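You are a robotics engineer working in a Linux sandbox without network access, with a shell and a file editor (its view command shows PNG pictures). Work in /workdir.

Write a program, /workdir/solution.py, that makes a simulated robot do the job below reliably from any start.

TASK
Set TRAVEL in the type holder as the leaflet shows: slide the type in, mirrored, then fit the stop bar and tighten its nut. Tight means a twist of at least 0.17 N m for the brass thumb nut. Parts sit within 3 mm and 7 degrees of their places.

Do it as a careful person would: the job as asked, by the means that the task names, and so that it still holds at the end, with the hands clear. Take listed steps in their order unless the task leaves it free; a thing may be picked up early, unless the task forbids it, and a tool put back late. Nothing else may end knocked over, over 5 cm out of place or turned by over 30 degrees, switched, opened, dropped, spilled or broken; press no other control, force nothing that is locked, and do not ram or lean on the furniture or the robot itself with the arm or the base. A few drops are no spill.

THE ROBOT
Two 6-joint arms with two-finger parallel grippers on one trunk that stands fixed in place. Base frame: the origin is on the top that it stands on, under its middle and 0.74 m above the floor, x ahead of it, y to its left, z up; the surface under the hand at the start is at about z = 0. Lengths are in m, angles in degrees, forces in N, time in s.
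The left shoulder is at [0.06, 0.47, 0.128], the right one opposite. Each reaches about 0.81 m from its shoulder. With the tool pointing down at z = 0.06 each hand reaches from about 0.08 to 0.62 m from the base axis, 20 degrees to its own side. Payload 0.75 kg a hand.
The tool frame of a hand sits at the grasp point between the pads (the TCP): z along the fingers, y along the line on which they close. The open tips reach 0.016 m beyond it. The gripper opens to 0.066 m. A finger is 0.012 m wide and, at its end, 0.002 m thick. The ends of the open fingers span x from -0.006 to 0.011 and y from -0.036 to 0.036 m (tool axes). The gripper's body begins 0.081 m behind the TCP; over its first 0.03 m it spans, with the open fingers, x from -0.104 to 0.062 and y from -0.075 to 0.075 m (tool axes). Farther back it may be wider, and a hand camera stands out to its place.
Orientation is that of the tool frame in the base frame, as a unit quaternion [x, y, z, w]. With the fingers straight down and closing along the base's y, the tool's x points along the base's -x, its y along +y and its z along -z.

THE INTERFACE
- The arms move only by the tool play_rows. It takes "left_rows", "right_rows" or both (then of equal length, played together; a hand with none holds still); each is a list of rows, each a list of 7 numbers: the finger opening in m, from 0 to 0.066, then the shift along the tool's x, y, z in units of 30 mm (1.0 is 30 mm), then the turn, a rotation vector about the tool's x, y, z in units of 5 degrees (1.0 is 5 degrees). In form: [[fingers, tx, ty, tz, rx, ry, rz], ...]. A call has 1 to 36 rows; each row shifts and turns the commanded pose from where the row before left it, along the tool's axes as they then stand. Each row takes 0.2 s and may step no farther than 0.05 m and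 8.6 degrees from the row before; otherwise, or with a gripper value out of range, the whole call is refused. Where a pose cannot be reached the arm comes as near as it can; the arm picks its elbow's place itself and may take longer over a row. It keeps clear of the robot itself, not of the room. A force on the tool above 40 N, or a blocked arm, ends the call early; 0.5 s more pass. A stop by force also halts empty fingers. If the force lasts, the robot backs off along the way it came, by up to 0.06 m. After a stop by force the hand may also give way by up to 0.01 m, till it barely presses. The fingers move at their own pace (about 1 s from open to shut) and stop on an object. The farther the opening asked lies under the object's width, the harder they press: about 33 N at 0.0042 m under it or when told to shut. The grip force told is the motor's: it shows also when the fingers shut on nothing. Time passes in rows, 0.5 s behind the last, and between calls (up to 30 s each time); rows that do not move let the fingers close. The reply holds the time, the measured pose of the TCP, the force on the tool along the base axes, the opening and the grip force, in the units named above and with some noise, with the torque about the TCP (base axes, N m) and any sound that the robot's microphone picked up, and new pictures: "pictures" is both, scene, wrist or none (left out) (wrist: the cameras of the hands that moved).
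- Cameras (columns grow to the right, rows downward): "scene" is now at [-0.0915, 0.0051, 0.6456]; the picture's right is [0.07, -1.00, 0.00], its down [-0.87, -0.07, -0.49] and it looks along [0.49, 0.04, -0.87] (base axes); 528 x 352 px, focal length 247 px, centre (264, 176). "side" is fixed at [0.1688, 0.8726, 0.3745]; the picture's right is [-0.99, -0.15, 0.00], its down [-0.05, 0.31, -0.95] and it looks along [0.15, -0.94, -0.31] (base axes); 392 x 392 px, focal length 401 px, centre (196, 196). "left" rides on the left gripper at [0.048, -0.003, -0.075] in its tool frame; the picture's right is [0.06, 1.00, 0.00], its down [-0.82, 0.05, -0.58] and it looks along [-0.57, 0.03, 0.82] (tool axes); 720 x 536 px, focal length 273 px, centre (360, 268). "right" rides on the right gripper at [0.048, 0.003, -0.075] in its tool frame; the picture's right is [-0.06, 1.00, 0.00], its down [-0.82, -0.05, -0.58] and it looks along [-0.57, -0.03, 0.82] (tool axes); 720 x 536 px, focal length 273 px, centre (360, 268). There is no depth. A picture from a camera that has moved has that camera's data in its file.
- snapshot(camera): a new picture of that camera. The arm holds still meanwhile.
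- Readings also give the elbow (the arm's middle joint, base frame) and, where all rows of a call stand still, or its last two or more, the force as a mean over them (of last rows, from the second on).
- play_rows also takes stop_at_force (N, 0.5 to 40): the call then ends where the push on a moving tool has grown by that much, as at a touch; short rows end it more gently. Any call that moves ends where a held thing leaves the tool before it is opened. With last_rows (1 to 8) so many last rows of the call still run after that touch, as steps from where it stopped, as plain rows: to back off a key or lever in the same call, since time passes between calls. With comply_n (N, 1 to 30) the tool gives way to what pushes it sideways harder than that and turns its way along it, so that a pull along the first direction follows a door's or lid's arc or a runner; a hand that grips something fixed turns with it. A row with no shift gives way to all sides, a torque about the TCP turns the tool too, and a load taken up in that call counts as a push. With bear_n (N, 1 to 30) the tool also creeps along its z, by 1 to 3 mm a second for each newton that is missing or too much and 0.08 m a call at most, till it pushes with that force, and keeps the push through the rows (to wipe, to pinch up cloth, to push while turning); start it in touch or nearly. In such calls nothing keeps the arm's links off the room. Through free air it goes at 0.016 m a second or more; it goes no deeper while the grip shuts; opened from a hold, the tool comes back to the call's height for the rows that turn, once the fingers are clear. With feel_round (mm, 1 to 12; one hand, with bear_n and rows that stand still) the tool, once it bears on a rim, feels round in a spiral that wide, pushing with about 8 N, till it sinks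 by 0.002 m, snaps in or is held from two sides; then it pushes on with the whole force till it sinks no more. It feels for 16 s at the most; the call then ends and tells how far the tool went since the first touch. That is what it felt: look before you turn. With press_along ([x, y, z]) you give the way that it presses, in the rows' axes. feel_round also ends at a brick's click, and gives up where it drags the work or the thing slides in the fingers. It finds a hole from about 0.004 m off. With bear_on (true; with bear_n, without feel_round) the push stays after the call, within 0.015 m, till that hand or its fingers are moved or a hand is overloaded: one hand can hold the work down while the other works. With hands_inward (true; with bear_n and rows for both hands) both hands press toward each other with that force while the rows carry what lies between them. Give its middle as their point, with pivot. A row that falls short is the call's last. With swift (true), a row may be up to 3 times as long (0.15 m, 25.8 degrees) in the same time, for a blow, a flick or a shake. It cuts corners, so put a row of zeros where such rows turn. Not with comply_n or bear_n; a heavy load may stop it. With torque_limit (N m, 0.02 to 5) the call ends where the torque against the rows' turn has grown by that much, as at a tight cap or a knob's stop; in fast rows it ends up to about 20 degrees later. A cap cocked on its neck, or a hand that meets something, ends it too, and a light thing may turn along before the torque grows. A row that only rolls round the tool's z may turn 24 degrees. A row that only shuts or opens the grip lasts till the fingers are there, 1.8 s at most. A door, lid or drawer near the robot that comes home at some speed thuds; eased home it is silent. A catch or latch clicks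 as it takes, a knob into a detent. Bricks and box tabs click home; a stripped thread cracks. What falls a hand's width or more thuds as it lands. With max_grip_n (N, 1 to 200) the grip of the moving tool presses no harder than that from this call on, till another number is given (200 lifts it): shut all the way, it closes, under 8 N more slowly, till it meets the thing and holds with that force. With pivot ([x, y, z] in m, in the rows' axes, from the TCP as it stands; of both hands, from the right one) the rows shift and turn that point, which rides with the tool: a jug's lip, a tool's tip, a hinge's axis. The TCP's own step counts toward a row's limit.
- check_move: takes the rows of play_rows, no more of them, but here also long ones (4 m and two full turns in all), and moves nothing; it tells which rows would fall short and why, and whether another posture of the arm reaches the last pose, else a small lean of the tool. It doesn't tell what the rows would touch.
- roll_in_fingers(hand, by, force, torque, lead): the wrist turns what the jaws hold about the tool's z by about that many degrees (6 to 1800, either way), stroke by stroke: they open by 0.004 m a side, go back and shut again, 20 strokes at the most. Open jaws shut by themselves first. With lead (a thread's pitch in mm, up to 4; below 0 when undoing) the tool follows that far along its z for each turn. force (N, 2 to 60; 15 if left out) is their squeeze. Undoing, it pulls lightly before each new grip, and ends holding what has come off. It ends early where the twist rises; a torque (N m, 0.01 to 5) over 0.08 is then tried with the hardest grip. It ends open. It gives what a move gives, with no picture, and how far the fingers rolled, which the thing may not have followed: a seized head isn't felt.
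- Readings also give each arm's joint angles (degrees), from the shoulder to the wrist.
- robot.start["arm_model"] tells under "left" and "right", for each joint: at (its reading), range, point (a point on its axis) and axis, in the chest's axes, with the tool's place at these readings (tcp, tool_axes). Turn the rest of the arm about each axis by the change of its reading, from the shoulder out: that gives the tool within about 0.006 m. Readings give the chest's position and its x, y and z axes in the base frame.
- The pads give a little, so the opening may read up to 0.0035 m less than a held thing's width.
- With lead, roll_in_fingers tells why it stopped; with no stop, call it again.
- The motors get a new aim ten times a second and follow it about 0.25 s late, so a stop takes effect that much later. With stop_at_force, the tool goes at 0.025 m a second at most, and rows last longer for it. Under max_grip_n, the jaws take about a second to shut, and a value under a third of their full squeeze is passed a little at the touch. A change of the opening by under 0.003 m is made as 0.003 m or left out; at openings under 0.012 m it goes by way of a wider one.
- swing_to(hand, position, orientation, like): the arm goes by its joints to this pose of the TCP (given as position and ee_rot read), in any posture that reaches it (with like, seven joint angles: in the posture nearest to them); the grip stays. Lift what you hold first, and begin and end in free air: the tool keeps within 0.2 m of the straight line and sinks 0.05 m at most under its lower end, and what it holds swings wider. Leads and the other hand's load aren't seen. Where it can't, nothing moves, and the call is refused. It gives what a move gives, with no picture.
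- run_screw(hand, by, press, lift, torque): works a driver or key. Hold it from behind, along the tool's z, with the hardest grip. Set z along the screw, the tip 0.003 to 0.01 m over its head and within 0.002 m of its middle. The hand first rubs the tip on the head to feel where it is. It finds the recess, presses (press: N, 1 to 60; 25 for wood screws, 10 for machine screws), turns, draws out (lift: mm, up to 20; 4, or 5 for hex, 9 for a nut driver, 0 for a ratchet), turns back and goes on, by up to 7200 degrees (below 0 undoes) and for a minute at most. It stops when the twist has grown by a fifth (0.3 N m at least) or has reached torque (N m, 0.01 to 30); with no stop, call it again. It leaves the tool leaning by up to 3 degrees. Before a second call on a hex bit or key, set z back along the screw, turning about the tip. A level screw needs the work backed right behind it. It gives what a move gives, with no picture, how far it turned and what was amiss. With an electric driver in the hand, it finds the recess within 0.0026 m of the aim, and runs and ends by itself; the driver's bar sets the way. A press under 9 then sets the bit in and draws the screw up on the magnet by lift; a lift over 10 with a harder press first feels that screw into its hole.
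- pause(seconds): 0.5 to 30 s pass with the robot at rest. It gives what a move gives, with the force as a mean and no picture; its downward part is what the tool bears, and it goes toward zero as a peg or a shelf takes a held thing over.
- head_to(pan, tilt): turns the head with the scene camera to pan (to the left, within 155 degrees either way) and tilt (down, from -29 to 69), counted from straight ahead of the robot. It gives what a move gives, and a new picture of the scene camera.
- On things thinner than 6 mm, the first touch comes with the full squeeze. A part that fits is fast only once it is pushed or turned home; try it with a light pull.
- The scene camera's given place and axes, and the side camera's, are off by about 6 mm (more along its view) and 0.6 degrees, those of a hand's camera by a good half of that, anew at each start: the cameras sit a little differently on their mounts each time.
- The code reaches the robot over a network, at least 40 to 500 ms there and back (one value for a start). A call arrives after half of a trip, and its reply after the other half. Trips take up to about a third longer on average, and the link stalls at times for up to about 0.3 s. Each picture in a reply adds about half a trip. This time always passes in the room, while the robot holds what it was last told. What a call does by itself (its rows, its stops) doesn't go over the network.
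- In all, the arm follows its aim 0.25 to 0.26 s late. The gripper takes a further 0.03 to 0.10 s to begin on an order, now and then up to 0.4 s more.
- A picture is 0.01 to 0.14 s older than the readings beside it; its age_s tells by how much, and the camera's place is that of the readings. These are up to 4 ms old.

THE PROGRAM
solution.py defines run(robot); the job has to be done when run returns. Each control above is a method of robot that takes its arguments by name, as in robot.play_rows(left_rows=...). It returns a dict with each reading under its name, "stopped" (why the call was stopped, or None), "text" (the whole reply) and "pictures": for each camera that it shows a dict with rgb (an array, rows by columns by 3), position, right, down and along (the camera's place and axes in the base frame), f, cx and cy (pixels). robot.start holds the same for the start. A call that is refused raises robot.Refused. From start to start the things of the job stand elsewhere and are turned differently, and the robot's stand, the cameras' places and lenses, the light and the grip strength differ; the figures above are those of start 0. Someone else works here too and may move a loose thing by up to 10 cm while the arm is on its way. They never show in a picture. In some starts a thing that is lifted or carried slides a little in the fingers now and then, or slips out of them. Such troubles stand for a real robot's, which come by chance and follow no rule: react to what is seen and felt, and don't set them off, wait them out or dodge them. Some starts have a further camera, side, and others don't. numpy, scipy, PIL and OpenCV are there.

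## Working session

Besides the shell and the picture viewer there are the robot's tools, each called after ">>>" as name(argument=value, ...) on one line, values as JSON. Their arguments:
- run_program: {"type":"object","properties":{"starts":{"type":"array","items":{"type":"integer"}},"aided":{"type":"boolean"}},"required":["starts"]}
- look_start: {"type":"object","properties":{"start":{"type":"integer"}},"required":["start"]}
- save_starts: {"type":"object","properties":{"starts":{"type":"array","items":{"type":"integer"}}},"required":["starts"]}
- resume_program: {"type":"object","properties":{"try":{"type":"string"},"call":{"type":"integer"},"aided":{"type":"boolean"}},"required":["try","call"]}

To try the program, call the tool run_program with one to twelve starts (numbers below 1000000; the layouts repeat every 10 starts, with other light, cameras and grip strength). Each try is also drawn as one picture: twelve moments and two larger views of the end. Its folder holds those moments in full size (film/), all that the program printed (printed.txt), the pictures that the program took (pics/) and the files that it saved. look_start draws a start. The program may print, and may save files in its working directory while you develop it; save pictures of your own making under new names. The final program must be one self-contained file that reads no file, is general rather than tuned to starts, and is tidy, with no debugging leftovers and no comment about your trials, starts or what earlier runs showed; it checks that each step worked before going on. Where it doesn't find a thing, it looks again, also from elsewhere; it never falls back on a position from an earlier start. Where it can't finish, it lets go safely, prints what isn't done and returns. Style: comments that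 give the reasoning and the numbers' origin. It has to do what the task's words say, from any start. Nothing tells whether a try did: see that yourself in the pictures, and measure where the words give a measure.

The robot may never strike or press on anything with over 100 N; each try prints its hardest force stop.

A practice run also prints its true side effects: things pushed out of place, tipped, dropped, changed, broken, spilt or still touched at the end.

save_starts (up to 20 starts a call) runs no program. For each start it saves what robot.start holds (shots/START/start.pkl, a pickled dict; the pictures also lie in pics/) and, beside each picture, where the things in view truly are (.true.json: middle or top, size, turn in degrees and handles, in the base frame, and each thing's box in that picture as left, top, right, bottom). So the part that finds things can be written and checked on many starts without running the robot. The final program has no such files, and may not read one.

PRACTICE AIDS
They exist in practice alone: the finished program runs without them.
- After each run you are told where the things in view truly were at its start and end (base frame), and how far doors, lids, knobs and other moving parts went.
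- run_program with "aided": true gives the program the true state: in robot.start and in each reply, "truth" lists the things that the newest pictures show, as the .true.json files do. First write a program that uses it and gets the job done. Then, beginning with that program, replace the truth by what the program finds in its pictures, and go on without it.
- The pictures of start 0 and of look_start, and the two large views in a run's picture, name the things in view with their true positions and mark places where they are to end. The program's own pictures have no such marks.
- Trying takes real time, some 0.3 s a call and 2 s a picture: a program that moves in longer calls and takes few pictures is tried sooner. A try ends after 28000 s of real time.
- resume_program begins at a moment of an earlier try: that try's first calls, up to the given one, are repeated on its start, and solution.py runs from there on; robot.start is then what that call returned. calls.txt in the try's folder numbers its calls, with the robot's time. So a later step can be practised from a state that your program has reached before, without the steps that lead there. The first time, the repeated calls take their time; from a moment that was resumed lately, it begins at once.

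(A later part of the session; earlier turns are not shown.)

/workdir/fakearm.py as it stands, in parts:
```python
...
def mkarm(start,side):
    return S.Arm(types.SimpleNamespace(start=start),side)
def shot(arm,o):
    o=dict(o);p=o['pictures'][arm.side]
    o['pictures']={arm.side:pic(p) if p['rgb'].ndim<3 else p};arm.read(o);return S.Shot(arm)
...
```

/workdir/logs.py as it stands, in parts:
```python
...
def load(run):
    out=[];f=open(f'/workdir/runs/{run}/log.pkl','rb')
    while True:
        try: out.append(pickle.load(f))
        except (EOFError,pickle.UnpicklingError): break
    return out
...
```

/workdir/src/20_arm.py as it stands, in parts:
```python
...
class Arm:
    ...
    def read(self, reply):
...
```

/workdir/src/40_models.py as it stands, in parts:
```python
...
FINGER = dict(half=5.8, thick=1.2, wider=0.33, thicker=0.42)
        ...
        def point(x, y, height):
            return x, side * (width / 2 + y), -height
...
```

View /workdir/v/a.png

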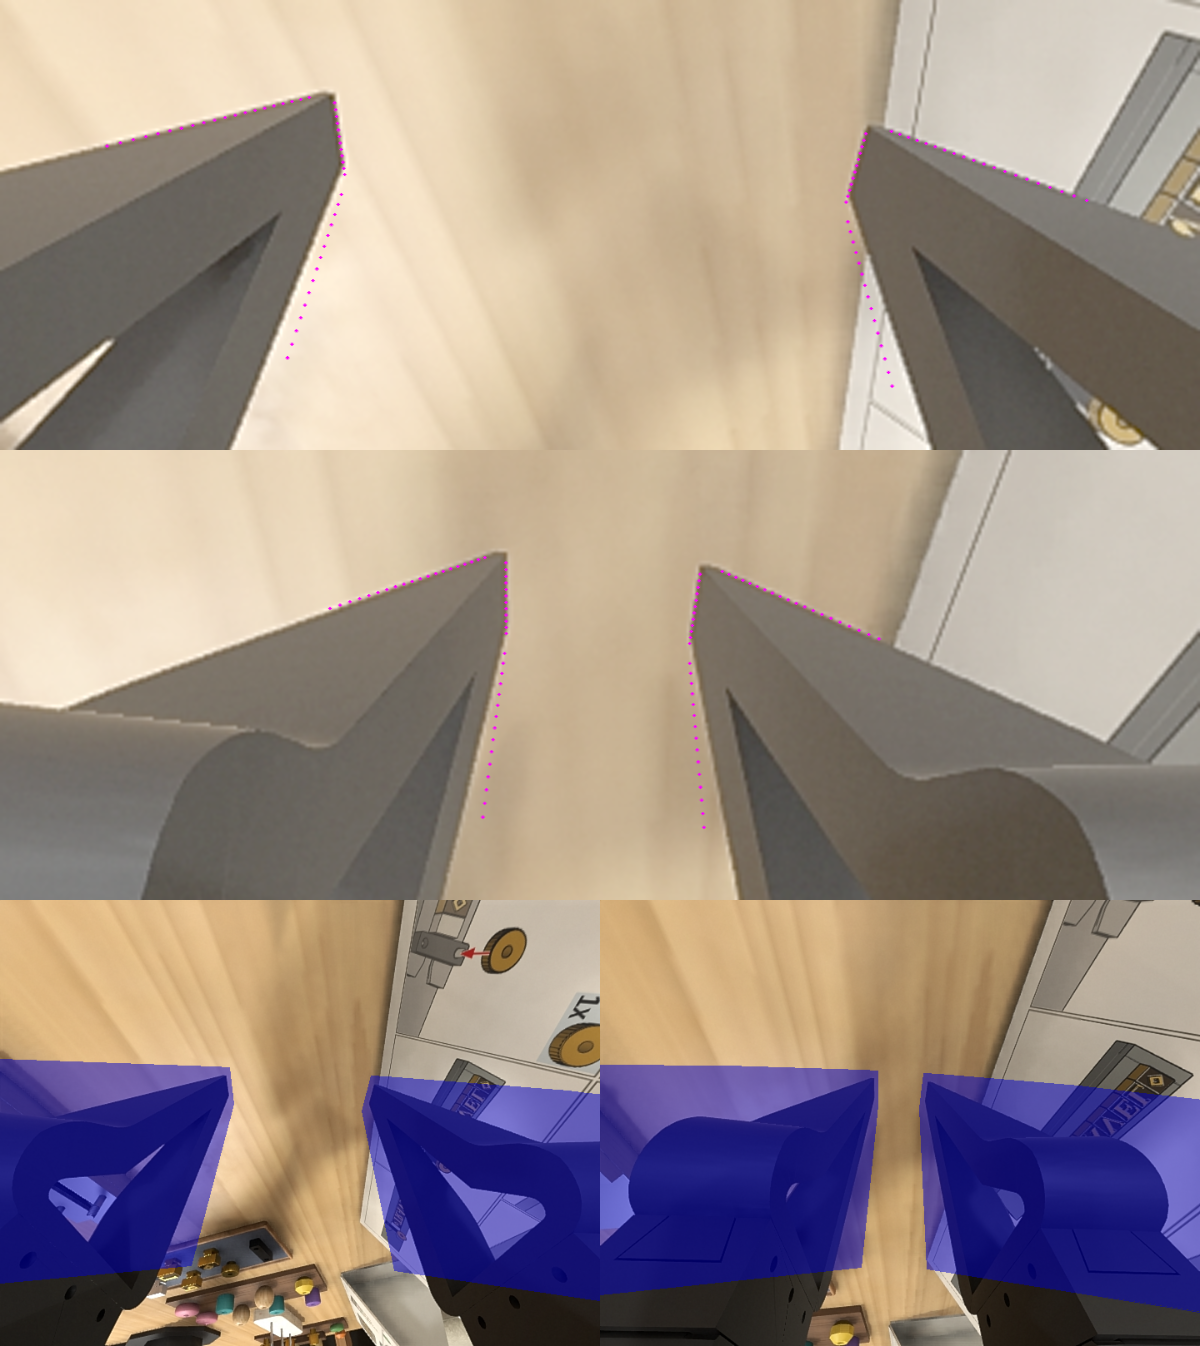

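```bash
cd /workdir && ls -la && ls src exp runs && cat src/10_base.py src/20_arm.py
```

```text
total 395544
drwxr-xr-x  9 agent agent      4096 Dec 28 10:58 .
drwxr-xr-x 22 root  root       4096 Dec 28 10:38 ..
-rw-r--r--  1 agent agent       533 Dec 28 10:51 an1.py
-rw-r--r--  1 agent agent    989037 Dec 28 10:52 an2.pkl
-rw-r--r--  1 agent agent       900 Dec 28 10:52 an2.py
-rw-r--r--  1 agent agent 403905734 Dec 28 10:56 an3.pkl
-rw-r--r--  1 agent agent      1418 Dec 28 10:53 an3.py
-rw-r--r--  1 agent agent      1447 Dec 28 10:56 an3b.py
-rw-r--r--  1 agent agent      1721 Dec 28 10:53 an4.py
-rw-r--r--  1 agent agent      1646 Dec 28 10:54 an5.py
-rw-r--r--  1 agent agent      1262 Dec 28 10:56 an6.py
-rw-r--r--  1 agent agent      2822 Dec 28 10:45 ba0.py
drwxr-xr-x  2 agent agent      4096 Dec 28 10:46 exp
-rw-r--r--  1 agent agent      1076 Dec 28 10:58 fakearm.py
-rw-r--r--  1 agent agent      4135 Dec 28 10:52 hf.py
-rw-r--r--  1 agent agent      1197 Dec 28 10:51 kin.py
-rw-r--r--  1 agent agent     26222 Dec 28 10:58 lib_tmp.py
-rw-r--r--  1 agent agent       287 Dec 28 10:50 logs.py
-rw-r--r--  1 agent agent      1127 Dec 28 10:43 mont.py
drwxr-xr-x  2 agent agent      4096 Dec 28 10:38 pics
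drwxr-xr-x  6 agent agent      4096 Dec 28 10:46 runs
drwxr-xr-x 22 agent agent      4096 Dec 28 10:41 shots
-rw-r--r--  1 agent agent      3345 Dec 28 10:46 solution.py
drwxr-xr-x  2 agent agent      4096 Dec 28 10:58 src
drwxr-xr-x  3 agent agent      4096 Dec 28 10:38 start0
-rw-r--r--  1 agent agent       464 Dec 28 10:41 summ.py
-rw-r--r--  1 agent agent      2082 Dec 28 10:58 t1.py
drwxr-xr-x  2 agent agent      4096 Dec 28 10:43 v
exp:
e2.py
rec.py
simple.py

runs:
002_start4
003_start0
004_start0
004_start14

src:
10_base.py
20_arm.py
30_edges.py
40_models.py
import cv2
import numpy as np
from scipy.ndimage import map_coordinates
from scipy.spatial.transform import Rotation


class Trouble(Exception):
    """A step did not work; the text says what was seen."""


# ---------------------------------------------------------------- geometry
# Poses are 4 x 4 matrices. Lengths are in mm and angles in degrees, except
# joint angles and rotation vectors, which are in radians.

inv = np.linalg.inv
norm = np.linalg.norm


def motion(shift=(0, 0, 0), turn=(0, 0, 0)):
    pose = np.eye(4)
    pose[:3, :3] = cv2.Rodrigues(np.array(turn, float))[0]
    pose[:3, 3] = shift
    return pose


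def at(x=0.0, y=0.0, z=0.0, yaw=0.0):
    return motion((x, y, z), (0, 0, np.radians(yaw)))


def down(x=0.0, y=0.0, z=0.0, yaw=0.0, lean=0.0):
    """Fingertips at a point, pointing down and, by lean, forward along the yaw."""
    return at(x, y, z, yaw) @ motion(turn=(0, np.radians(180 - lean), 0))


def moved(pose, points):
    return np.asarray(points, float) @ pose[:3, :3].T + pose[:3, 3]


def turn_of(pose):
    return Rotation.from_matrix(pose[:3, :3]).as_rotvec()


def gap(pose, goal):
    """Shift and turn, along the base axes, that take pose to goal."""
    return np.r_[goal[:3, 3] - pose[:3, 3], turn_of(goal @ inv(pose))]


def yaw_of(pose):
    """Heading, read off the y axis, which a leaning tool keeps level."""
    return np.degrees(np.arctan2(-pose[0, 1], pose[1, 1]))


def tilt_of(pose):
    return np.degrees(np.arccos(np.clip(pose[2, 2], -1, 1)))


def wrapped(angle, period=360):
    return (angle + period / 2) % period - period / 2


# -------------------------------------------------------------------- arms

TIP = 16.0          # the fingertips reach this far beyond the TCP
OPEN = 66.0
JOINTS = [0, 1, 3, 4, 5, 6]     # the third joint of the readings is a dummy

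# What the readings do not show, and how large it may be: an offset of each joint,
# sag of four joints per mm of lever, a shift of the arm and the camera's seat.
OFFSET, SAG, SHIFT, SEAT = slice(0, 6), slice(6, 10), slice(10, 13), slice(13, 19)
SAGGING = [1, 2, 3, 4]
ERROR_SIGMA = np.r_[np.radians([1, 0.7, 1, 3, 3, 3]), [1.5e-5] * 4, [3] * 3,
                    [3] * 3, [np.radians(0.4)] * 3]

# The cameras' seats as the task gives them, moved from the TCP to the fingertips.
CAMERA_SEAT = {
    "left": motion((48, -3, -75 - TIP), np.radians([-28.09, -26.46, 83.61])),
    "right": motion((48, 3, -75 - TIP), np.radians([-26.87, -28.54, 90.21])),
}

# A moving joint trails its aim by a friction lag around a sag. These are typical
# values from the readings; both are learnt anew while the arm moves.
TYPICAL_SAG = np.radians([0, 0.7, -0.2, 0, 0.3, 0])
TYPICAL_FRICTION = np.radians([0.35, 0.7, 0.5, 0.3, 0.25, 0.3])


class Arm:
    """One arm, steered by the true pose of the point between its fingertips."""

    def __init__(self, robot, side):
        self.robot, self.side = robot, side
        model = robot.start["arm_model"][side]
        chest = np.array(robot.start["chest position"])
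        self.zero = np.radians(model["at"])[JOINTS]
        self.limits = np.radians(model["range"])[JOINTS]
        self.points = 1000 * (np.array(model["point"])[JOINTS] + chest)
        axes = np.array(model["axis"])[JOINTS]
        self.axes = axes / norm(axes, axis=1)[:, None]
        turn = Rotation.from_matrix(np.array(model["tool_axes"]).T).as_rotvec()
        self.zero_pose = motion(1000 * (model["tcp"] + chest), turn)
        self.error = np.zeros(len(ERROR_SIGMA))
        self.read(robot.start)
        self.aim = self.q.copy()
        self.opening = self.width
        self.way = np.zeros(6)      # the side of each joint's dead band that the aim is on
        self.slack = np.c_[TYPICAL_SAG, TYPICAL_FRICTION]
        self.slack_doubt = np.tile(np.diag(np.radians([0.4, 0.25]) ** 2), (6, 1, 1))

    def chain(self, q):
        """TCP pose and Jacobian of the arm as drawn."""
        link, axes, points = np.eye(4), [], []
        for axis, point, angle in zip(self.axes, self.points, q - self.zero):
            axes.append(link[:3, :3] @ axis)
            points.append(moved(link, point))
            step = motion(turn=axis * angle)
            step[:3, 3] = point - step[:3, :3] @ point
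            link = link @ step
        pose = link @ self.zero_pose
        return pose, np.vstack([np.cross(axes, pose[:3, 3] - np.array(points)).T, np.array(axes).T])

    def true_chain(self, q, error=None):
        """Fingertip pose and Jacobian with the hidden errors allowed for."""
        error = self.error if error is None else error
        bent = q + error[OFFSET]
        bent[SAGGING] -= error[SAG] * self.chain(q)[1][2, SAGGING]
        pose, jacobian = self.chain(bent)
        jacobian[:3] += np.cross(jacobian[3:].T, TIP * pose[:3, 2]).T
        return motion(error[SHIFT]) @ pose @ at(z=TIP), jacobian

    def seat(self, error=None):
        seat = (self.error if error is None else error)[SEAT]
        return motion(seat[:3]) @ CAMERA_SEAT[self.side] @ motion(turn=seat[3:])

    @property
    def pose(self):
        return self.true_chain(self.q)[0]

    def solve(self, chain, goal, q):
        """Joint angles near q that bring chain to goal, or None."""
        weight = np.r_[1, 1, 1, 200, 200, 200]      # the hand is some 200 mm long
        for _ in range(40):
            pose, jacobian = chain(q)
            miss, jacobian = gap(pose, goal) * weight, jacobian * weight[:, None]
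            if norm(miss) < 0.02:
                return q
            step = np.linalg.solve(jacobian.T @ jacobian + np.eye(6), jacobian.T @ miss)
            q = q + step * min(1, 0.3 / np.abs(step).max())
        return None

    def joints_for(self, goal, q=None):
        """Joint angles for a true pose, well inside the limits, or None."""
        q = self.solve(self.true_chain, goal, self.q if q is None else q)
        if q is None:
            return None
        q = np.r_[q[:5], wrapped(q[5], 2 * np.pi)]
        margin = np.radians([4, 4, 20, 4, 4, 4])    # a stretched elbow is soft and wayward
        return q if np.all((q > self.limits[:, 0] + margin) & (q < self.limits[:, 1] - margin)) else None

    def read(self, reply):
        turn = Rotation.from_quat(reply[self.side + "_ee_rot"]).as_rotvec()
        pose = motion(1000 * np.array(reply[self.side + "_position"]), turn)
        coarse = np.radians(reply[self.side + "_joint angles"])[JOINTS]
        fine = self.solve(self.chain, pose, coarse)     # the pose is told with more digits
        self.q = coarse if fine is None else fine
        self.width = 1000 * reply[self.side + "_width"]
        self.reply = reply

    def learn_slack(self, before):
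        """One Kalman step for the sag and friction of each joint that moved."""
        for j, (travel, lag) in enumerate(zip(self.q - before, self.q - self.aim)):
            sag, friction = self.slack[j]
            doubt = self.slack_doubt[j] + np.diag([(0.02 * travel) ** 2 + 1e-6, (0.004 * travel) ** 2])
            if abs(travel) > np.radians(0.15) or abs(lag - sag) > friction:
                seen = np.array([1, -np.sign(travel) if abs(travel) > np.radians(0.15) else np.sign(lag - sag)])
                gain = doubt @ seen / (seen @ doubt @ seen + np.radians(0.1) ** 2)
                self.slack[j] += gain * (lag - seen @ self.slack[j])
                self.slack[j, 1] = np.clip(self.slack[j, 1], np.radians(0.1), np.radians(2))
                doubt = doubt - np.outer(gain, seen @ doubt)
            self.slack_doubt[j] = doubt

    def play(self, aims, rest=1, picture=False, **options):
        """Run through joint aims; the rows are the steps between their TCP poses."""
        opening = float(np.clip(self.opening, 0, OPEN)) / 1000
        rows, last = [], self.chain(self.aim)[0]
        for aim in aims:
            pose = self.chain(aim)[0]
            step = inv(last) @ pose
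            rows.append([opening, *(step[:3, 3] / 30).tolist(), *(np.degrees(turn_of(step)) / 5).tolist()])
            last = pose
        rows += [[opening, 0, 0, 0, 0, 0, 0]] * rest
        for first in range(0, len(rows), 36):
            pictures = "wrist" if picture and first + 36 >= len(rows) else "none"
            self.read(self.robot.play_rows(**{self.side + "_rows": rows[first:first + 36]},
                                           pictures=pictures, **options))
            if self.reply["stopped"] or "out of reach" in self.reply["text"]:
                self.aim, self.way = self.q.copy(), np.zeros(6)
                return False
        if len(aims):
            self.aim = aims[-1]
        return True

    def plan(self, start, goal, q, pace):
        """Joint angles along a straight line that eases in and out, or None."""
        def heading(pose):
            # The wrist cannot roll through the direction that faces the shoulder.
            away = np.degrees(np.arctan2(*(pose[1::-1, 3] - self.points[0, 1::-1])))
            return away + wrapped(yaw_of(pose) - away)

        yaws = heading(start), heading(goal)
        first, last = (motion(turn=turn_of(at(yaw=-yaw) @ pose)) for yaw, pose in zip(yaws, (start, goal)))
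        tilt = turn_of(inv(first) @ last)
        shift = goal[:3, 3] - start[:3, 3]
        # Easing makes the middle rows 1.57 times the mean; 8.6 degrees a row is the limit.
        count = int(max(norm(shift) / pace, np.hypot(yaws[1] - yaws[0], np.degrees(norm(tilt))) / 4.5)) + 1
        path = []
        for part in (1 - np.cos(np.pi * np.arange(1, count + 1) / count)) / 2:
            pose = at(*(start[:3, 3] + part * shift), yaws[0] + part * (yaws[1] - yaws[0]))
            q = self.joints_for(pose @ first @ motion(turn=part * tilt), q)
            if q is None:
                return None
            path.append(q)
        return path

    def move(self, *goals, pace=20, touching=False, **options):
        """Go through true poses, at a mean of pace mm a row. Each joint's aim leads by its
        lag, so that the hand follows the line even where a joint turns back."""
        start, path = self.pose, [self.q]
        for goal in goals:
            leg = self.plan(start, goal, path[-1], pace)
            if leg is None:
                raise Trouble("the %s hand cannot reach %s" % (self.side, np.round(goal[:3, 3])))
            start, path = goal, path + leg
        aims, held, way = [], self.q.copy(), self.way.copy()
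        for q in path[1:]:
            moves = np.abs(q - held) > np.radians(0.03)
            way[moves], held[moves] = np.sign(q - held)[moves], q[moves]
            aims.append(held - self.slack[:, 0] + way * self.slack[:, 1])
        before, self.way = self.q, way
        if not self.play(aims, **options):
            raise Trouble("the %s arm was stopped: %s" % (self.side, self.reply["stopped"] or "out of reach"))
        if not touching:
            self.learn_slack(before)

    def settle(self, goal, within=0.5, tries=5):
        """Correct until the fingertips are that near to goal; tells how near they got."""
        for _ in range(tries):
            miss = gap(self.pose, goal)
            if norm(miss[:3]) < within and np.degrees(norm(miss[3:])) < 0.3 + within / 2:
                break
            self.move(goal, pace=2, rest=0)
        return norm(gap(self.pose, goal)[:3])

    def set_fingers(self, opening, rest=4, **options):
        self.opening = opening
        self.play([], rest=rest, **options)

    def look(self):
        if self.side not in self.reply["pictures"]:
            self.read(self.robot.snapshot(camera=self.side))
        return Shot(self)
```

```bash
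cd /workdir && cat src/30_edges.py src/40_models.py; cat fakearm.py logs.py exp/rec.py t1.py
```

```text
# ---------------------------------------------------------------- pictures

WARM, LIGHT = 0, 1      # the two layers of a shot in which edges are sought


class Shot:
    """A hand camera's picture with the arm's state at that time."""

    def __init__(self, arm):
        picture = arm.reply["pictures"][arm.side]
        self.arm, self.q, self.width, self.rgb = arm, arm.q, arm.width, picture["rgb"]
        self.focal = picture["f"]
        self.centre = np.array([picture["cx"], picture["cy"]]) - 0.5
        self.size = np.array(self.rgb.shape[1::-1])
        soft = cv2.GaussianBlur(self.rgb.astype(np.float32), (0, 0), 0.7)
        red, blue = soft[..., 0], soft[..., 2]
        # Both layers are ratios, so that they change little with light and shade.
        self.layers = [(red - blue) / (red + blue + 16), np.log(soft.mean(2) + 8)]
        self.hidden = np.zeros(red.shape, np.uint8)
        for side in (-1, 1):
            self.hide(FINGER_BULK * (1, side, 1) + (0, side * self.width / 2, 0), inv(arm.seat()))

    def camera(self, error=None):
        return self.arm.true_chain(self.q, error)[0] @ self.arm.seat(error)

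    def project(self, points):
        return points[..., :2] / np.maximum(points[..., 2:], 1) * self.focal + self.centre

    def hide(self, corners, to_camera):
        hull = cv2.convexHull(np.int32(self.project(moved(to_camera, corners))))
        cv2.fillConvexPoly(self.hidden, hull, 1)

    def pixel(self, image, uv):
        uv = np.clip(np.rint(uv), 0, self.size - 1).astype(int)
        return image[uv[..., 1], uv[..., 0]]

    def shows(self, uv, fingers=False):
        inside = np.all((uv > 3) & (uv < self.size - 4), axis=-1)
        return inside if fingers else inside & (self.pixel(self.hidden, uv) == 0)

    def sample(self, layer, uv):
        return map_coordinates(self.layers[layer], [uv[..., 1], uv[..., 0]], order=1, mode="nearest")


class Outline:
    """Points along the edges of a thing. Each has the edge's direction, the way out of the
    face that it bounds, and how much each layer is expected to rise that way. Where both
    rises are 0, a step of the brightness either way counts."""

    def __init__(self, on_fingers=False):
        self.table = np.zeros((0, 11))
        self.on_fingers = on_fingers

    points = property(lambda self: self.table[:, :3])
    along = property(lambda self: self.table[:, 3:6])
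    out = property(lambda self: self.table[:, 6:9])
    rise = property(lambda self: self.table[:, 9:])

    def line(self, start, end, out, rise, spacing):
        start, run = np.array(start, float), np.subtract(end, start)
        count = max(1, round(norm(run) / spacing))
        points = start + (0.05 + 0.9 * (np.arange(count)[:, None] + 0.5) / count) * run
        rest = np.tile(np.r_[run / norm(run), out, rise], (count, 1))
        self.table = np.vstack([self.table, np.c_[points, rest]])
        return self

    def path(self, corners, z, rise, spacing):
        """Level edges through corners, with their face on the left."""
        for (x0, y0), (x1, y1) in zip(corners, corners[1:]):
            out = np.array([y1 - y0, x0 - x1, 0]) / np.hypot(y1 - y0, x1 - x0)
            self.line((x0, y0, z), (x1, y1, z), out, rise, spacing)
        return self


def seen_edges(shot, outline, to_camera):
    """Pixels of an outline's points, their outward directions, and which are in view."""
    points = moved(to_camera, outline.points)
    uv = shot.project(points)
    along = shot.project(points + 0.1 * outline.along @ to_camera[:3, :3].T) - uv
    out = shot.project(points + 0.1 * outline.out @ to_camera[:3, :3].T) - uv
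    across = along[:, ::-1] * (1, -1) / (norm(along, axis=1)[:, None] + 1e-9)
    across *= np.sign((across * out).sum(1))[:, None]
    return uv, across, shot.shows(uv, outline.on_fingers) & (points[:, 2] > 20)


def find_edges(shot, outline, to_camera, reach):
    """Seeks each edge up to reach pixels to either side of where it is expected. Gives the
    points for which one was found, the pixel found and the direction across the edge."""
    uv, across, shown = seen_edges(shot, outline, to_camera)
    offsets = np.arange(-reach - 0.5, reach + 0.6, 0.5)
    grid = (uv[:, None, None] + offsets[:, None, None] * across[:, None, None]
            + np.array([-1, 0, 1])[:, None] * (across[:, ::-1] * (1, -1))[:, None, None])
    warm, light = (2 * np.gradient(shot.sample(layer, grid).mean(2), axis=1) for layer in (WARM, LIGHT))
    signed = outline.rise.any(1)
    slope = np.where(signed[:, None], warm * outline.rise[:, :1] + light * outline.rise[:, 1:], np.abs(light))
    index = np.arange(len(uv))
    peak = slope[:, 1:-1].argmax(1) + 1
    before, top, after = (slope[index, peak + k] for k in (-1, 0, 1))
    offset = offsets[peak] + 0.25 * (before - after) / np.minimum(before - 2 * top + after, -1e-9)
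    # Grain and the wood's figure give slopes of about 0.01 a pixel.
    found = shown & (top > 0.02) & (top >= before) & (top >= after) & (signed | (reach < 4))
    return index[found], (uv + offset[:, None] * across)[found], across[found], shown


def contrast(shot, outline, to_camera, shifts, step=3):
    """How well an outline fits at each of some shifts (camera axes), from -1 to 1."""
    _, across, _ = seen_edges(shot, outline, to_camera)
    signed = outline.rise.any(1)
    uv = shot.project(moved(to_camera, outline.points[signed]) + shifts[:, None])
    inner, outer = uv - step * across[signed], uv + step * across[signed]
    rise = sum((shot.pixel(layer, outer) - shot.pixel(layer, inner)) * outline.rise[signed, k]
               for k, layer in enumerate(shot.layers))
    shown = shot.shows(inner, outline.on_fingers) & shot.shows(outer, outline.on_fingers)
    return ((np.clip(rise / 0.15, -1, 1) - 0.3) * shown).mean(1)


def fit(views, start, sigma, reaches=(6, 3, 2, 2), prior=None):
    """Adjusts numbers so that outlines lie on their edges. A view is (shot, outline, place),
    where place(numbers) is the pose from the outline to the camera. The numbers are
    expected within sigma of prior. Gives them and, for each view, the share of the points
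    in view that have an edge within a pixel, and how many those are."""
    numbers = np.array(start, float)
    prior = numbers.copy() if prior is None else prior
    for reach in reaches:
        edges = [find_edges(shot, outline, place(numbers), reach) for shot, outline, place in views]

        def misses(values):
            return [((shot.project(moved(place(values), outline.points[index])) - uv) * across).sum(1)
                    for (shot, outline, place), (index, uv, across, _) in zip(views, edges)]

        miss = np.concatenate(misses(numbers))
        slopes = np.array([np.concatenate(misses(numbers + 0.01 * nudge)) - miss
                           for nudge in np.diag(sigma)]).T / 0.01
        step = np.zeros(len(sigma))
        for _ in range(4):      # Cauchy weights keep wrong edges from pulling
            weighted = slopes.T / (1 + ((miss + slopes @ step) / (reach / 3)) ** 2)
            step = -np.linalg.solve(weighted @ slopes + np.eye(len(sigma)),
                                    weighted @ miss + (numbers - prior) / sigma)
        numbers += step * sigma
    near = [int((np.abs(miss) < 1).sum()) for miss in misses(numbers)]
    return numbers, [(count / max(1, edge[3].sum()), count) for count, edge in zip(near, edges)]


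def top_view(shot, centre, half, z, scale):
    """The shot as seen from above on the level z, half mm around centre at scale mm a pixel.
    Gives the two layers, where they are valid, and the base x and y of the rows and columns."""
    xs, ys = (c + np.arange(-h, h + 0.01, scale) for c, h in zip(centre, np.broadcast_to(half, 2)))
    grid = np.stack(np.meshgrid(xs, ys, [z], indexing="ij"), -1)[:, :, 0]
    points = moved(inv(shot.camera()), grid)
    uv = shot.project(points).astype(np.float32)
    layers = [cv2.remap(layer, uv, None, cv2.INTER_LINEAR, borderMode=cv2.BORDER_REPLICATE)
              for layer in shot.layers]
    return layers, shot.shows(uv) & (points[..., 2] > 20), xs, ys


# ------------------------------------------------------- fingers and holder
# All sizes below were measured in hand camera pictures from several sides.

# A finger, from the middle of its tip's inner edge (tool axes, y outward): 12 mm wide
# at the tip, it grows wider and thicker toward the hand.
FINGER = dict(half=5.8, thick=1.2, wider=0.33, thicker=0.42)
# What hides the room in the picture, with a margin for the camera's seat.
FINGER_BULK = np.array([(9, -2, 3), (9, 5, 3), (-9, -2, 3), (-28, -2, -60), (28, -2, -45),
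                        (28, 26, -45), (30, 60, -55), (-10, 60, -75)], float)


def finger_outline(width):
    half, thick, wider, thicker = FINGER.values()
    outline, rise = Outline(on_fingers=True), (0, 0.3)
    for side in (-1, 1):
        def point(x, y, height):
            return x, side * (width / 2 + y), -height
        outline.line(point(half, 0, 0), point(-half, 0, 0), (0, 0, 1), rise, 1)
        outline.line(point(-half, 0, 0), point(-half - 30 * wider, 0, 30), (-1, 0, 0), rise, 2)
        outline.line(point(half, thick, 0), point(half + 25 * wider, thick + 25 * thicker, 25), (0, side, 0), rise, 1.5)
    return outline


# The holder's frame: its middle on the table, y along the channel to the closed end.
HOLDER_HALF = 27.1, 121.0
LANDING, RAILS = 13.0, 21.0     # heights of the channel's floor and of the rails beside it
MOUTH_Y, THROAT_Y, END_Y = -67.0, -54.8, 111.0
MOUTH_HALF, SLOT_HALF = 10.0, 5.3
POST_X, POST_Y = 19.0, -43.0    # the pin is at -x, the stud at +x
STUD_TOP = 40.0


def holder_outline():
    x, y = HOLDER_HALF
    outline, to_wood = Outline(), (1, 0)
    outline.path([(-x, MOUTH_Y - 6), (-x, -y), (x, -y), (x, MOUTH_Y - 6)], LANDING, to_wood, 2.5)
    outline.path([(x, MOUTH_Y), (x, y), (-x, y), (-x, MOUTH_Y)], RAILS, to_wood, 3)
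    rail = [(x, MOUTH_Y), (MOUTH_HALF, MOUTH_Y), (SLOT_HALF, THROAT_Y), (SLOT_HALF, END_Y)]
    return outline.path(rail + [(-u, v) for u, v in rail[::-1]], RAILS, (0, 0), 3)


HOLDER = holder_outline()


def spot_holder(shot):
    """The pose of the grey bar on the wood that has the holder's size, roughly, or None."""
    scale = 3.0
    (warm, light), valid, xs, ys = top_view(shot, (300, 100), (210, 420), RAILS - 4, scale)
    wood = np.median(warm[valid])
    steel = (warm < 0.5 * wood) & (light > np.median(light[valid]) - 1.0)   # the trays' felt is dark
    field = np.where(valid, np.where(steel, 1, -1), 0).astype(np.float32)
    x, y = np.meshgrid(*[np.arange(-50, 51) * scale] * 2, indexing="ij")
    best = 0.55, None
    for yaw in range(-60, 61, 3):
        across, along, _ = np.abs(moved(at(yaw=-yaw), np.stack([x, y, 0 * x], -1))).T.transpose(0, 2, 1)
        inside = (across < HOLDER_HALF[0]) & (along < HOLDER_HALF[1])
        around = (across < HOLDER_HALF[0] + 20) & (along < HOLDER_HALF[1] + 20) & ~inside
        kernel = (inside / inside.sum() - around / around.sum()) / 2
        score = cv2.filter2D(field, -1, kernel.astype(np.float32), borderType=cv2.BORDER_CONSTANT)
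        row, column = np.unravel_index(score.argmax(), score.shape)
        if score[row, column] > best[0]:
            best = score[row, column], at(xs[row], ys[column], 0, yaw)
    return best[1]


def nudged(pose, numbers):
    return pose @ motion(numbers[:3], numbers[3:])


def match_holder(shot, holder, span, turn):
    """The holder's pose in the camera, sought within span mm and turn degrees of holder."""
    to_camera, best = inv(shot.camera()), (-1, None)
    steps = np.arange(-span, span + 0.1, 1.5)
    shifts = np.stack(np.meshgrid(steps, steps, [0]), -1).reshape(-1, 3)
    for yaw in np.arange(-turn, turn + 0.1, 1):
        pose = holder @ at(yaw=yaw)
        scores = contrast(shot, HOLDER, to_camera @ pose, shifts @ to_camera[:3, :3].T)
        if scores.max() > best[0]:
            best = scores.max(), to_camera @ motion(shifts[scores.argmax()]) @ pose
    numbers, [(share, count)] = fit([(shot, HOLDER, lambda n: nudged(best[1], n))], np.zeros(6),
                                    np.r_[8, 8, 8, np.radians([2, 2, 2])], (10, 6, 3, 2))
    return nudged(best[1], numbers), share, count


def match_fingers(shot):
    """The shift of the camera's seat that puts the fingertips where the shot has them."""
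    arm, steps = shot.arm, np.arange(-9, 9.1, 0.5)
    shifts = np.stack(np.meshgrid(steps, steps, np.arange(-8, 8.1, 2)), -1).reshape(-1, 3)
    to_camera = inv(CAMERA_SEAT[arm.side])
    scores = contrast(shot, finger_outline(shot.width), to_camera, shifts, step=2)
    return -CAMERA_SEAT[arm.side][:3, :3] @ shifts[scores.argmax()]


def calibrate(arm, sights, holder, free_holder):
    """Finds the arm's hidden errors from sights of the holder: (shot, pose in the camera).
    The first arm to be calibrated also settles where the holder is."""
    sigma = np.r_[ERROR_SIGMA, np.array([20, 20, np.radians(5)]) * (1 if free_holder else 1e-4)]
    count = len(ERROR_SIGMA)

    def holder_at(numbers):
        return holder @ motion((*numbers[count:-1], 0), (0, 0, numbers[-1]))

    def place(shot):
        return lambda numbers: inv(shot.camera(numbers[:count])) @ holder_at(numbers)

    # First agree with the separate sights, by the pixels of the holder's outline...
    numbers = np.r_[arm.error, 0, 0, 0]
    seat = arm.error[SEAT][:3].copy()
    marks = [HOLDER.points[seen_edges(shot, HOLDER, pose)[2]][::10] for shot, pose in sights]

    def misses(values):
        pixels = [shot.project(moved(place(shot)(values), points)) - shot.project(moved(pose, points))
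                  for (shot, pose), points in zip(sights, marks)]
        return np.concatenate([np.ravel(p) / 3 for p in pixels] + [(values[SEAT][:3] - seat) / 0.5, values / sigma])

    for _ in range(4):
        miss = misses(numbers)
        slopes = np.array([misses(numbers + 0.01 * nudge) - miss for nudge in np.diag(sigma)]).T / 0.01
        step = np.zeros(len(sigma))
        for _ in range(5):
            weighted = slopes.T / (1 + ((miss + slopes @ step) / 2) ** 2)
            step = -np.linalg.solve(weighted @ slopes, weighted @ miss)
        numbers += step * sigma
    # ...then lay the holder's and the fingers' edges on all pictures at once.
    views = [(shot, HOLDER, place(shot)) for shot, _ in sights]
    views += [(shot, finger_outline(shot.width), lambda n: inv(arm.seat(n[:count]))) for shot, _ in sights]
    numbers, quality = fit(views, numbers, sigma, (5, 3, 2, 2), prior=np.zeros(len(sigma)))
    arm.error = numbers[:count]
    return holder_at(numbers), [share for share, _ in quality]


import importlib,sys,glob,pickle,types
import numpy as np
from logs import load,pic
np.set_printoptions(precision=2,suppress=True,linewidth=200)
def lib():
    src=''.join(open(f).read() for f in sorted(glob.glob('/workdir/src/*.py')))
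    open('/workdir/lib_tmp.py','w').write(src)
    import lib_tmp;return lib_tmp
S=lib()
def mkarm(start,side):
    return S.Arm(types.SimpleNamespace(start=start),side)
def shot(arm,o):
    o=dict(o);p=o['pictures'][arm.side]
    o['pictures']={arm.side:pic(p) if p['rgb'].ndim<3 else p};arm.read(o);return S.Shot(arm)
def draw(sh,items,box=None,k=1,gamma=1):
    import cv2
    im=(255*(sh.rgb[...,::-1]/255.)**gamma).astype(np.uint8);x0,y0=0,0
    if box is not None: x0,y0,x1,y1=[int(v) for v in box];im=cv2.copyMakeBorder(im,200,200,200,200,0)[y0+200:y1+200,x0+200:x1+200]
    im=cv2.resize(im,None,fx=k,fy=k,interpolation=cv2.INTER_CUBIC)
    for P,M in items:
        for u in sh.project(S.moved(M,P)):
            cv2.circle(im,tuple(np.int32(((u-[x0,y0]+.5)*k-.5)*16)),16 if k>1 else 10,(255,0,255),-1,cv2.LINE_AA,4)
    return im
import pickle,cv2,numpy as np
def load(run):
    out=[];f=open(f'/workdir/runs/{run}/log.pkl','rb')
    while True:
        try: out.append(pickle.load(f))
        except (EOFError,pickle.UnpicklingError): break
    return out
def pic(p):
    return {**p,'rgb':cv2.imdecode(p['rgb'],1)}
import pickle, numpy as np, cv2
class Rec:
    def __init__(s,robot):
        s.r=robot;s.start=robot.start;s.Refused=robot.Refused;s.f=open('log.pkl','wb');s.tag=''
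        s.dump('start',{},robot.start)
    def dump(s,name,kw,o):
        o=dict(o);o['pictures']={c:{**p,'rgb':cv2.imencode('.png',p['rgb'])[1]} for c,p in o.get('pictures',{}).items()}
        pickle.dump((name,kw,o,s.tag),s.f);s.f.flush()
    def __getattr__(s,name):
        def f(**kw):
            o=getattr(s.r,name)(**kw);s.dump(name,kw,o);return o
        return f
from fakearm import *
import cv2
from scipy.optimize import least_squares
D=[]
for s in range(20):
  d=pickle.load(open(f'shots/{s}/start.pkl','rb'))
  for side in('left','right'):
    a=mkarm(d,side);D.append((a,shot(a,d)))
L=load('004_start14')
extra=[]
for side,ii in(('left',(128,130,131,132,133)),('right',(152,153,154,155,156))):
    a=mkarm(L[0][2],side);extra.append((a,[shot(a,L[i][2]) for i in ii]))
G=[(a,[s]) for a,s in D]+extra
for a,ss in G: a.error[S.SEAT][:3]=S.match_fingers(ss[0])
for it in range(6):
    for a,ss in G:
        f=lambda n:S.inv(a.seat(np.r_[np.zeros(13),n]))
        n,q=S.fit([(s,S.finger_outline(s.width),f) for s in ss],a.error[S.SEAT],S.ERROR_SIGMA[S.SEAT],(8,5,3) if it<2 else (3,2),prior=np.zeros(6))
        a.error[S.SEAT]=n;a.qq=q[0]
    E=[[S.find_edges(s,S.finger_outline(s.width),S.inv(a.seat()),[8,6,4,3,3,3][it]) for s in ss] for a,ss in G]
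    keys=list(S.FINGER);npt=len(S.finger_outline(66).points)
    def res(x):
        S.FINGER.update(zip(keys,x[:4]));r=[]
        for k,((a,ss),ee) in enumerate(zip(G,E)):
            M=S.inv(a.seat(np.r_[np.zeros(13),a.error[S.SEAT]+np.r_[x[4:7],0,0,0]]))
            for s,(i,uv,n,_) in zip(ss,ee):
                P=S.finger_outline(s.width).points
                if len(P)!=npt: P=np.resize(P,(npt,3))
                r.append(((s.project(S.moved(M,P[i]))-uv)*n).sum(1))
        return np.concatenate(r)
    x=least_squares(res,np.r_[list(S.FINGER.values()),0,0,0],loss='soft_l1',f_scale=.5,max_nfev=8);res(x.x)
    for a,ss in G:a.error[S.SEAT][:3]+=x.x[4:]
    Z=np.array([a.error[S.SEAT] for a,ss in G]);Z[:,3:]=np.degrees(Z[:,3:])
    print(x.x,np.median(np.abs(x.fun)),'mean',Z.mean(0),'sd',Z.std(0),np.median([a.qq[0] for a,ss in G]))
print(Z[0:40:2].mean(0),Z[1:40:2].mean(0),Z[-2:])
a,ss=G[-2]
im=[draw(s,[(S.finger_outline(s.width).points,S.inv(a.seat()))],(160,180,560,330),3,.5) for s in (ss[0],ss[3])]
cv2.imwrite('v/a.png',np.vstack(im+[cv2.resize(np.hstack([np.where(s.hidden[...,None],s.rgb//2+np.uint8([0,0,100]),s.rgb)[...,::-1] for s in (ss[0],ss[3])]),(1200,446))]))
```

```bash
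cd /workdir && cat > t2.py <<'E'
from fakearm import *
import cv2
L=load('004_start14')
a=mkarm(L[0][2],'left')
ims=[]
for i in (128,130,131,132,133,134):
    s=shot(a,L[i][2]);print(i,s.width)
    ims.append((255*(s.rgb[...,::-1]/255.)**.5).astype(np.uint8))
cv2.imwrite('v/a.png',np.vstack([np.hstack(ims[:2]),np.hstack(ims[3:5])]))
E
python t2.py
```

```text
128 65.9
130 54.0
131 40.0
132 24.1
133 14.1
134 0.0
```

View /workdir/v/a.png

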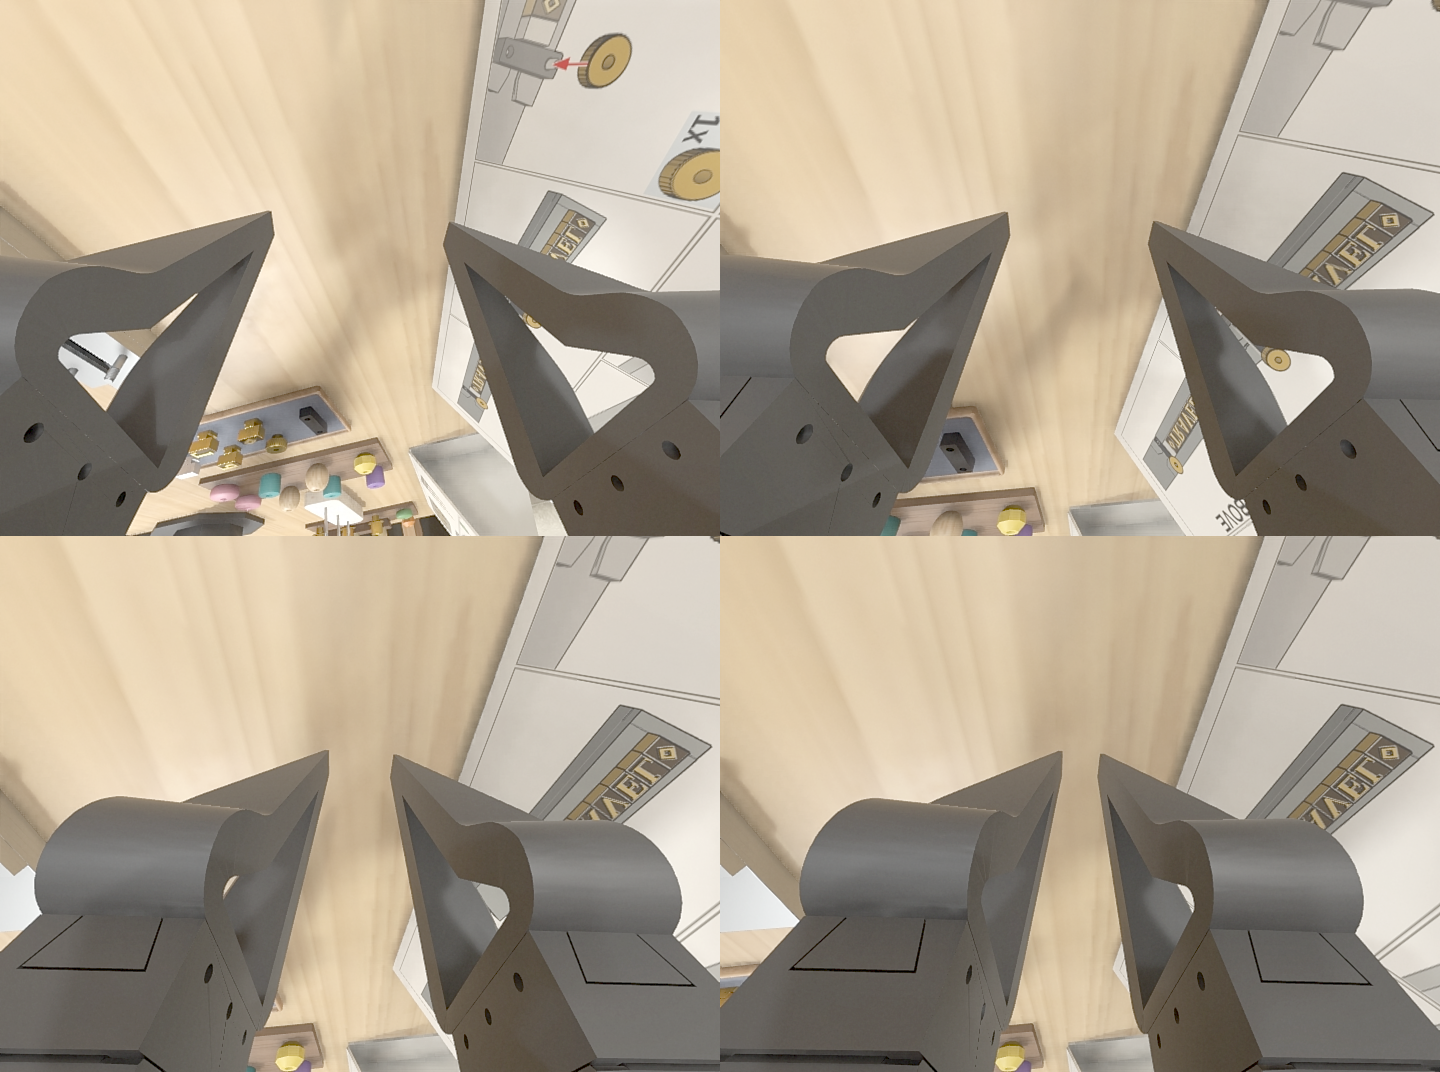

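```bash
cd /workdir && python - <<'E'
import re
s=open('src/40_models.py').read()
s=s.replace("FINGER = dict(half=5.8, thick=1.2, wider=0.33, thicker=0.42)","FINGER = dict(half=6.0, thick=1.5, wider=0.25, thicker=0.5, back=0.0)")
s=s.replace("half, thick, wider, thicker = FINGER.values()","half, thick, wider, thicker, back = FINGER.values()")
s=s.replace("point(-half - 30 * wider, 0, 30)","point(-half - 30 * back, 0, 30)")
open('src/40_models.py','w').write(s)
s=open('t1.py').read()
s=s.replace("x[:4]","x[:5]").replace("x[4:7]","x[5:8]").replace("x.x[4:]","x.x[5:]")
open('t1.py','w').write(s)
E
time python t1.py
```

```text
[ 5.78  1.54  0.22  0.5   0.05 -0.66 -0.   -0.07] 0.3002518221670883 mean [-0.53 -0.18  1.44 -1.17  0.   -0.  ] sd [2.91 1.76 3.1  0.37 0.13 0.21] 0.6141304347826086
[ 5.76  1.55  0.21  0.49  0.06 -0.08 -0.   -0.02] 0.23880546548278841 mean [-1.05 -0.15  1.19 -0.84 -0.01 -0.01] sd [2.84 1.7  3.06 0.16 0.16 0.21] 0.8152173913043478
[ 5.75  1.56  0.21  0.48  0.07 -0.05  0.   -0.01] 0.20069314298370045 mean [-1.47 -0.15  0.92 -0.56 -0.01 -0.01] sd [2.83 1.76 3.04 0.12 0.13 0.21] 0.8206521739130435
[ 5.75  1.56  0.21  0.48  0.07 -0.    0.   -0.  ] 0.19403319843291722 mean [-1.62 -0.15  0.86 -0.46 -0.01 -0.01] sd [2.83 1.75 3.03 0.12 0.13 0.21] 0.8206521739130435
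[ 5.75  1.56  0.2   0.48  0.07 -0.    0.   -0.  ] 0.18885728059662313 mean [-1.7  -0.15  0.83 -0.42 -0.01 -0.01] sd [2.82 1.75 3.03 0.12 0.13 0.21] 0.8260869565217391
[ 5.75  1.56  0.2   0.48  0.07 -0.    0.   -0.  ] 0.18260658117477999 mean [-1.73 -0.15  0.81 -0.4  -0.01 -0.01] sd [2.82 1.75 3.03 0.11 0.13 0.21] 0.8260869565217391
[-1.15  0.33 -0.01 -0.42 -0.04 -0.05] [-2.56 -0.57  1.53 -0.38  0.    0.04] [[ 0.79 -0.19 -1.73 -0.48  0.1  -0.17]
 [ 0.68 -1.38  5.41 -0.6   0.16  0.01]]
real	0m11.502s
user	0m12.137s
sys	0m0.579s
```

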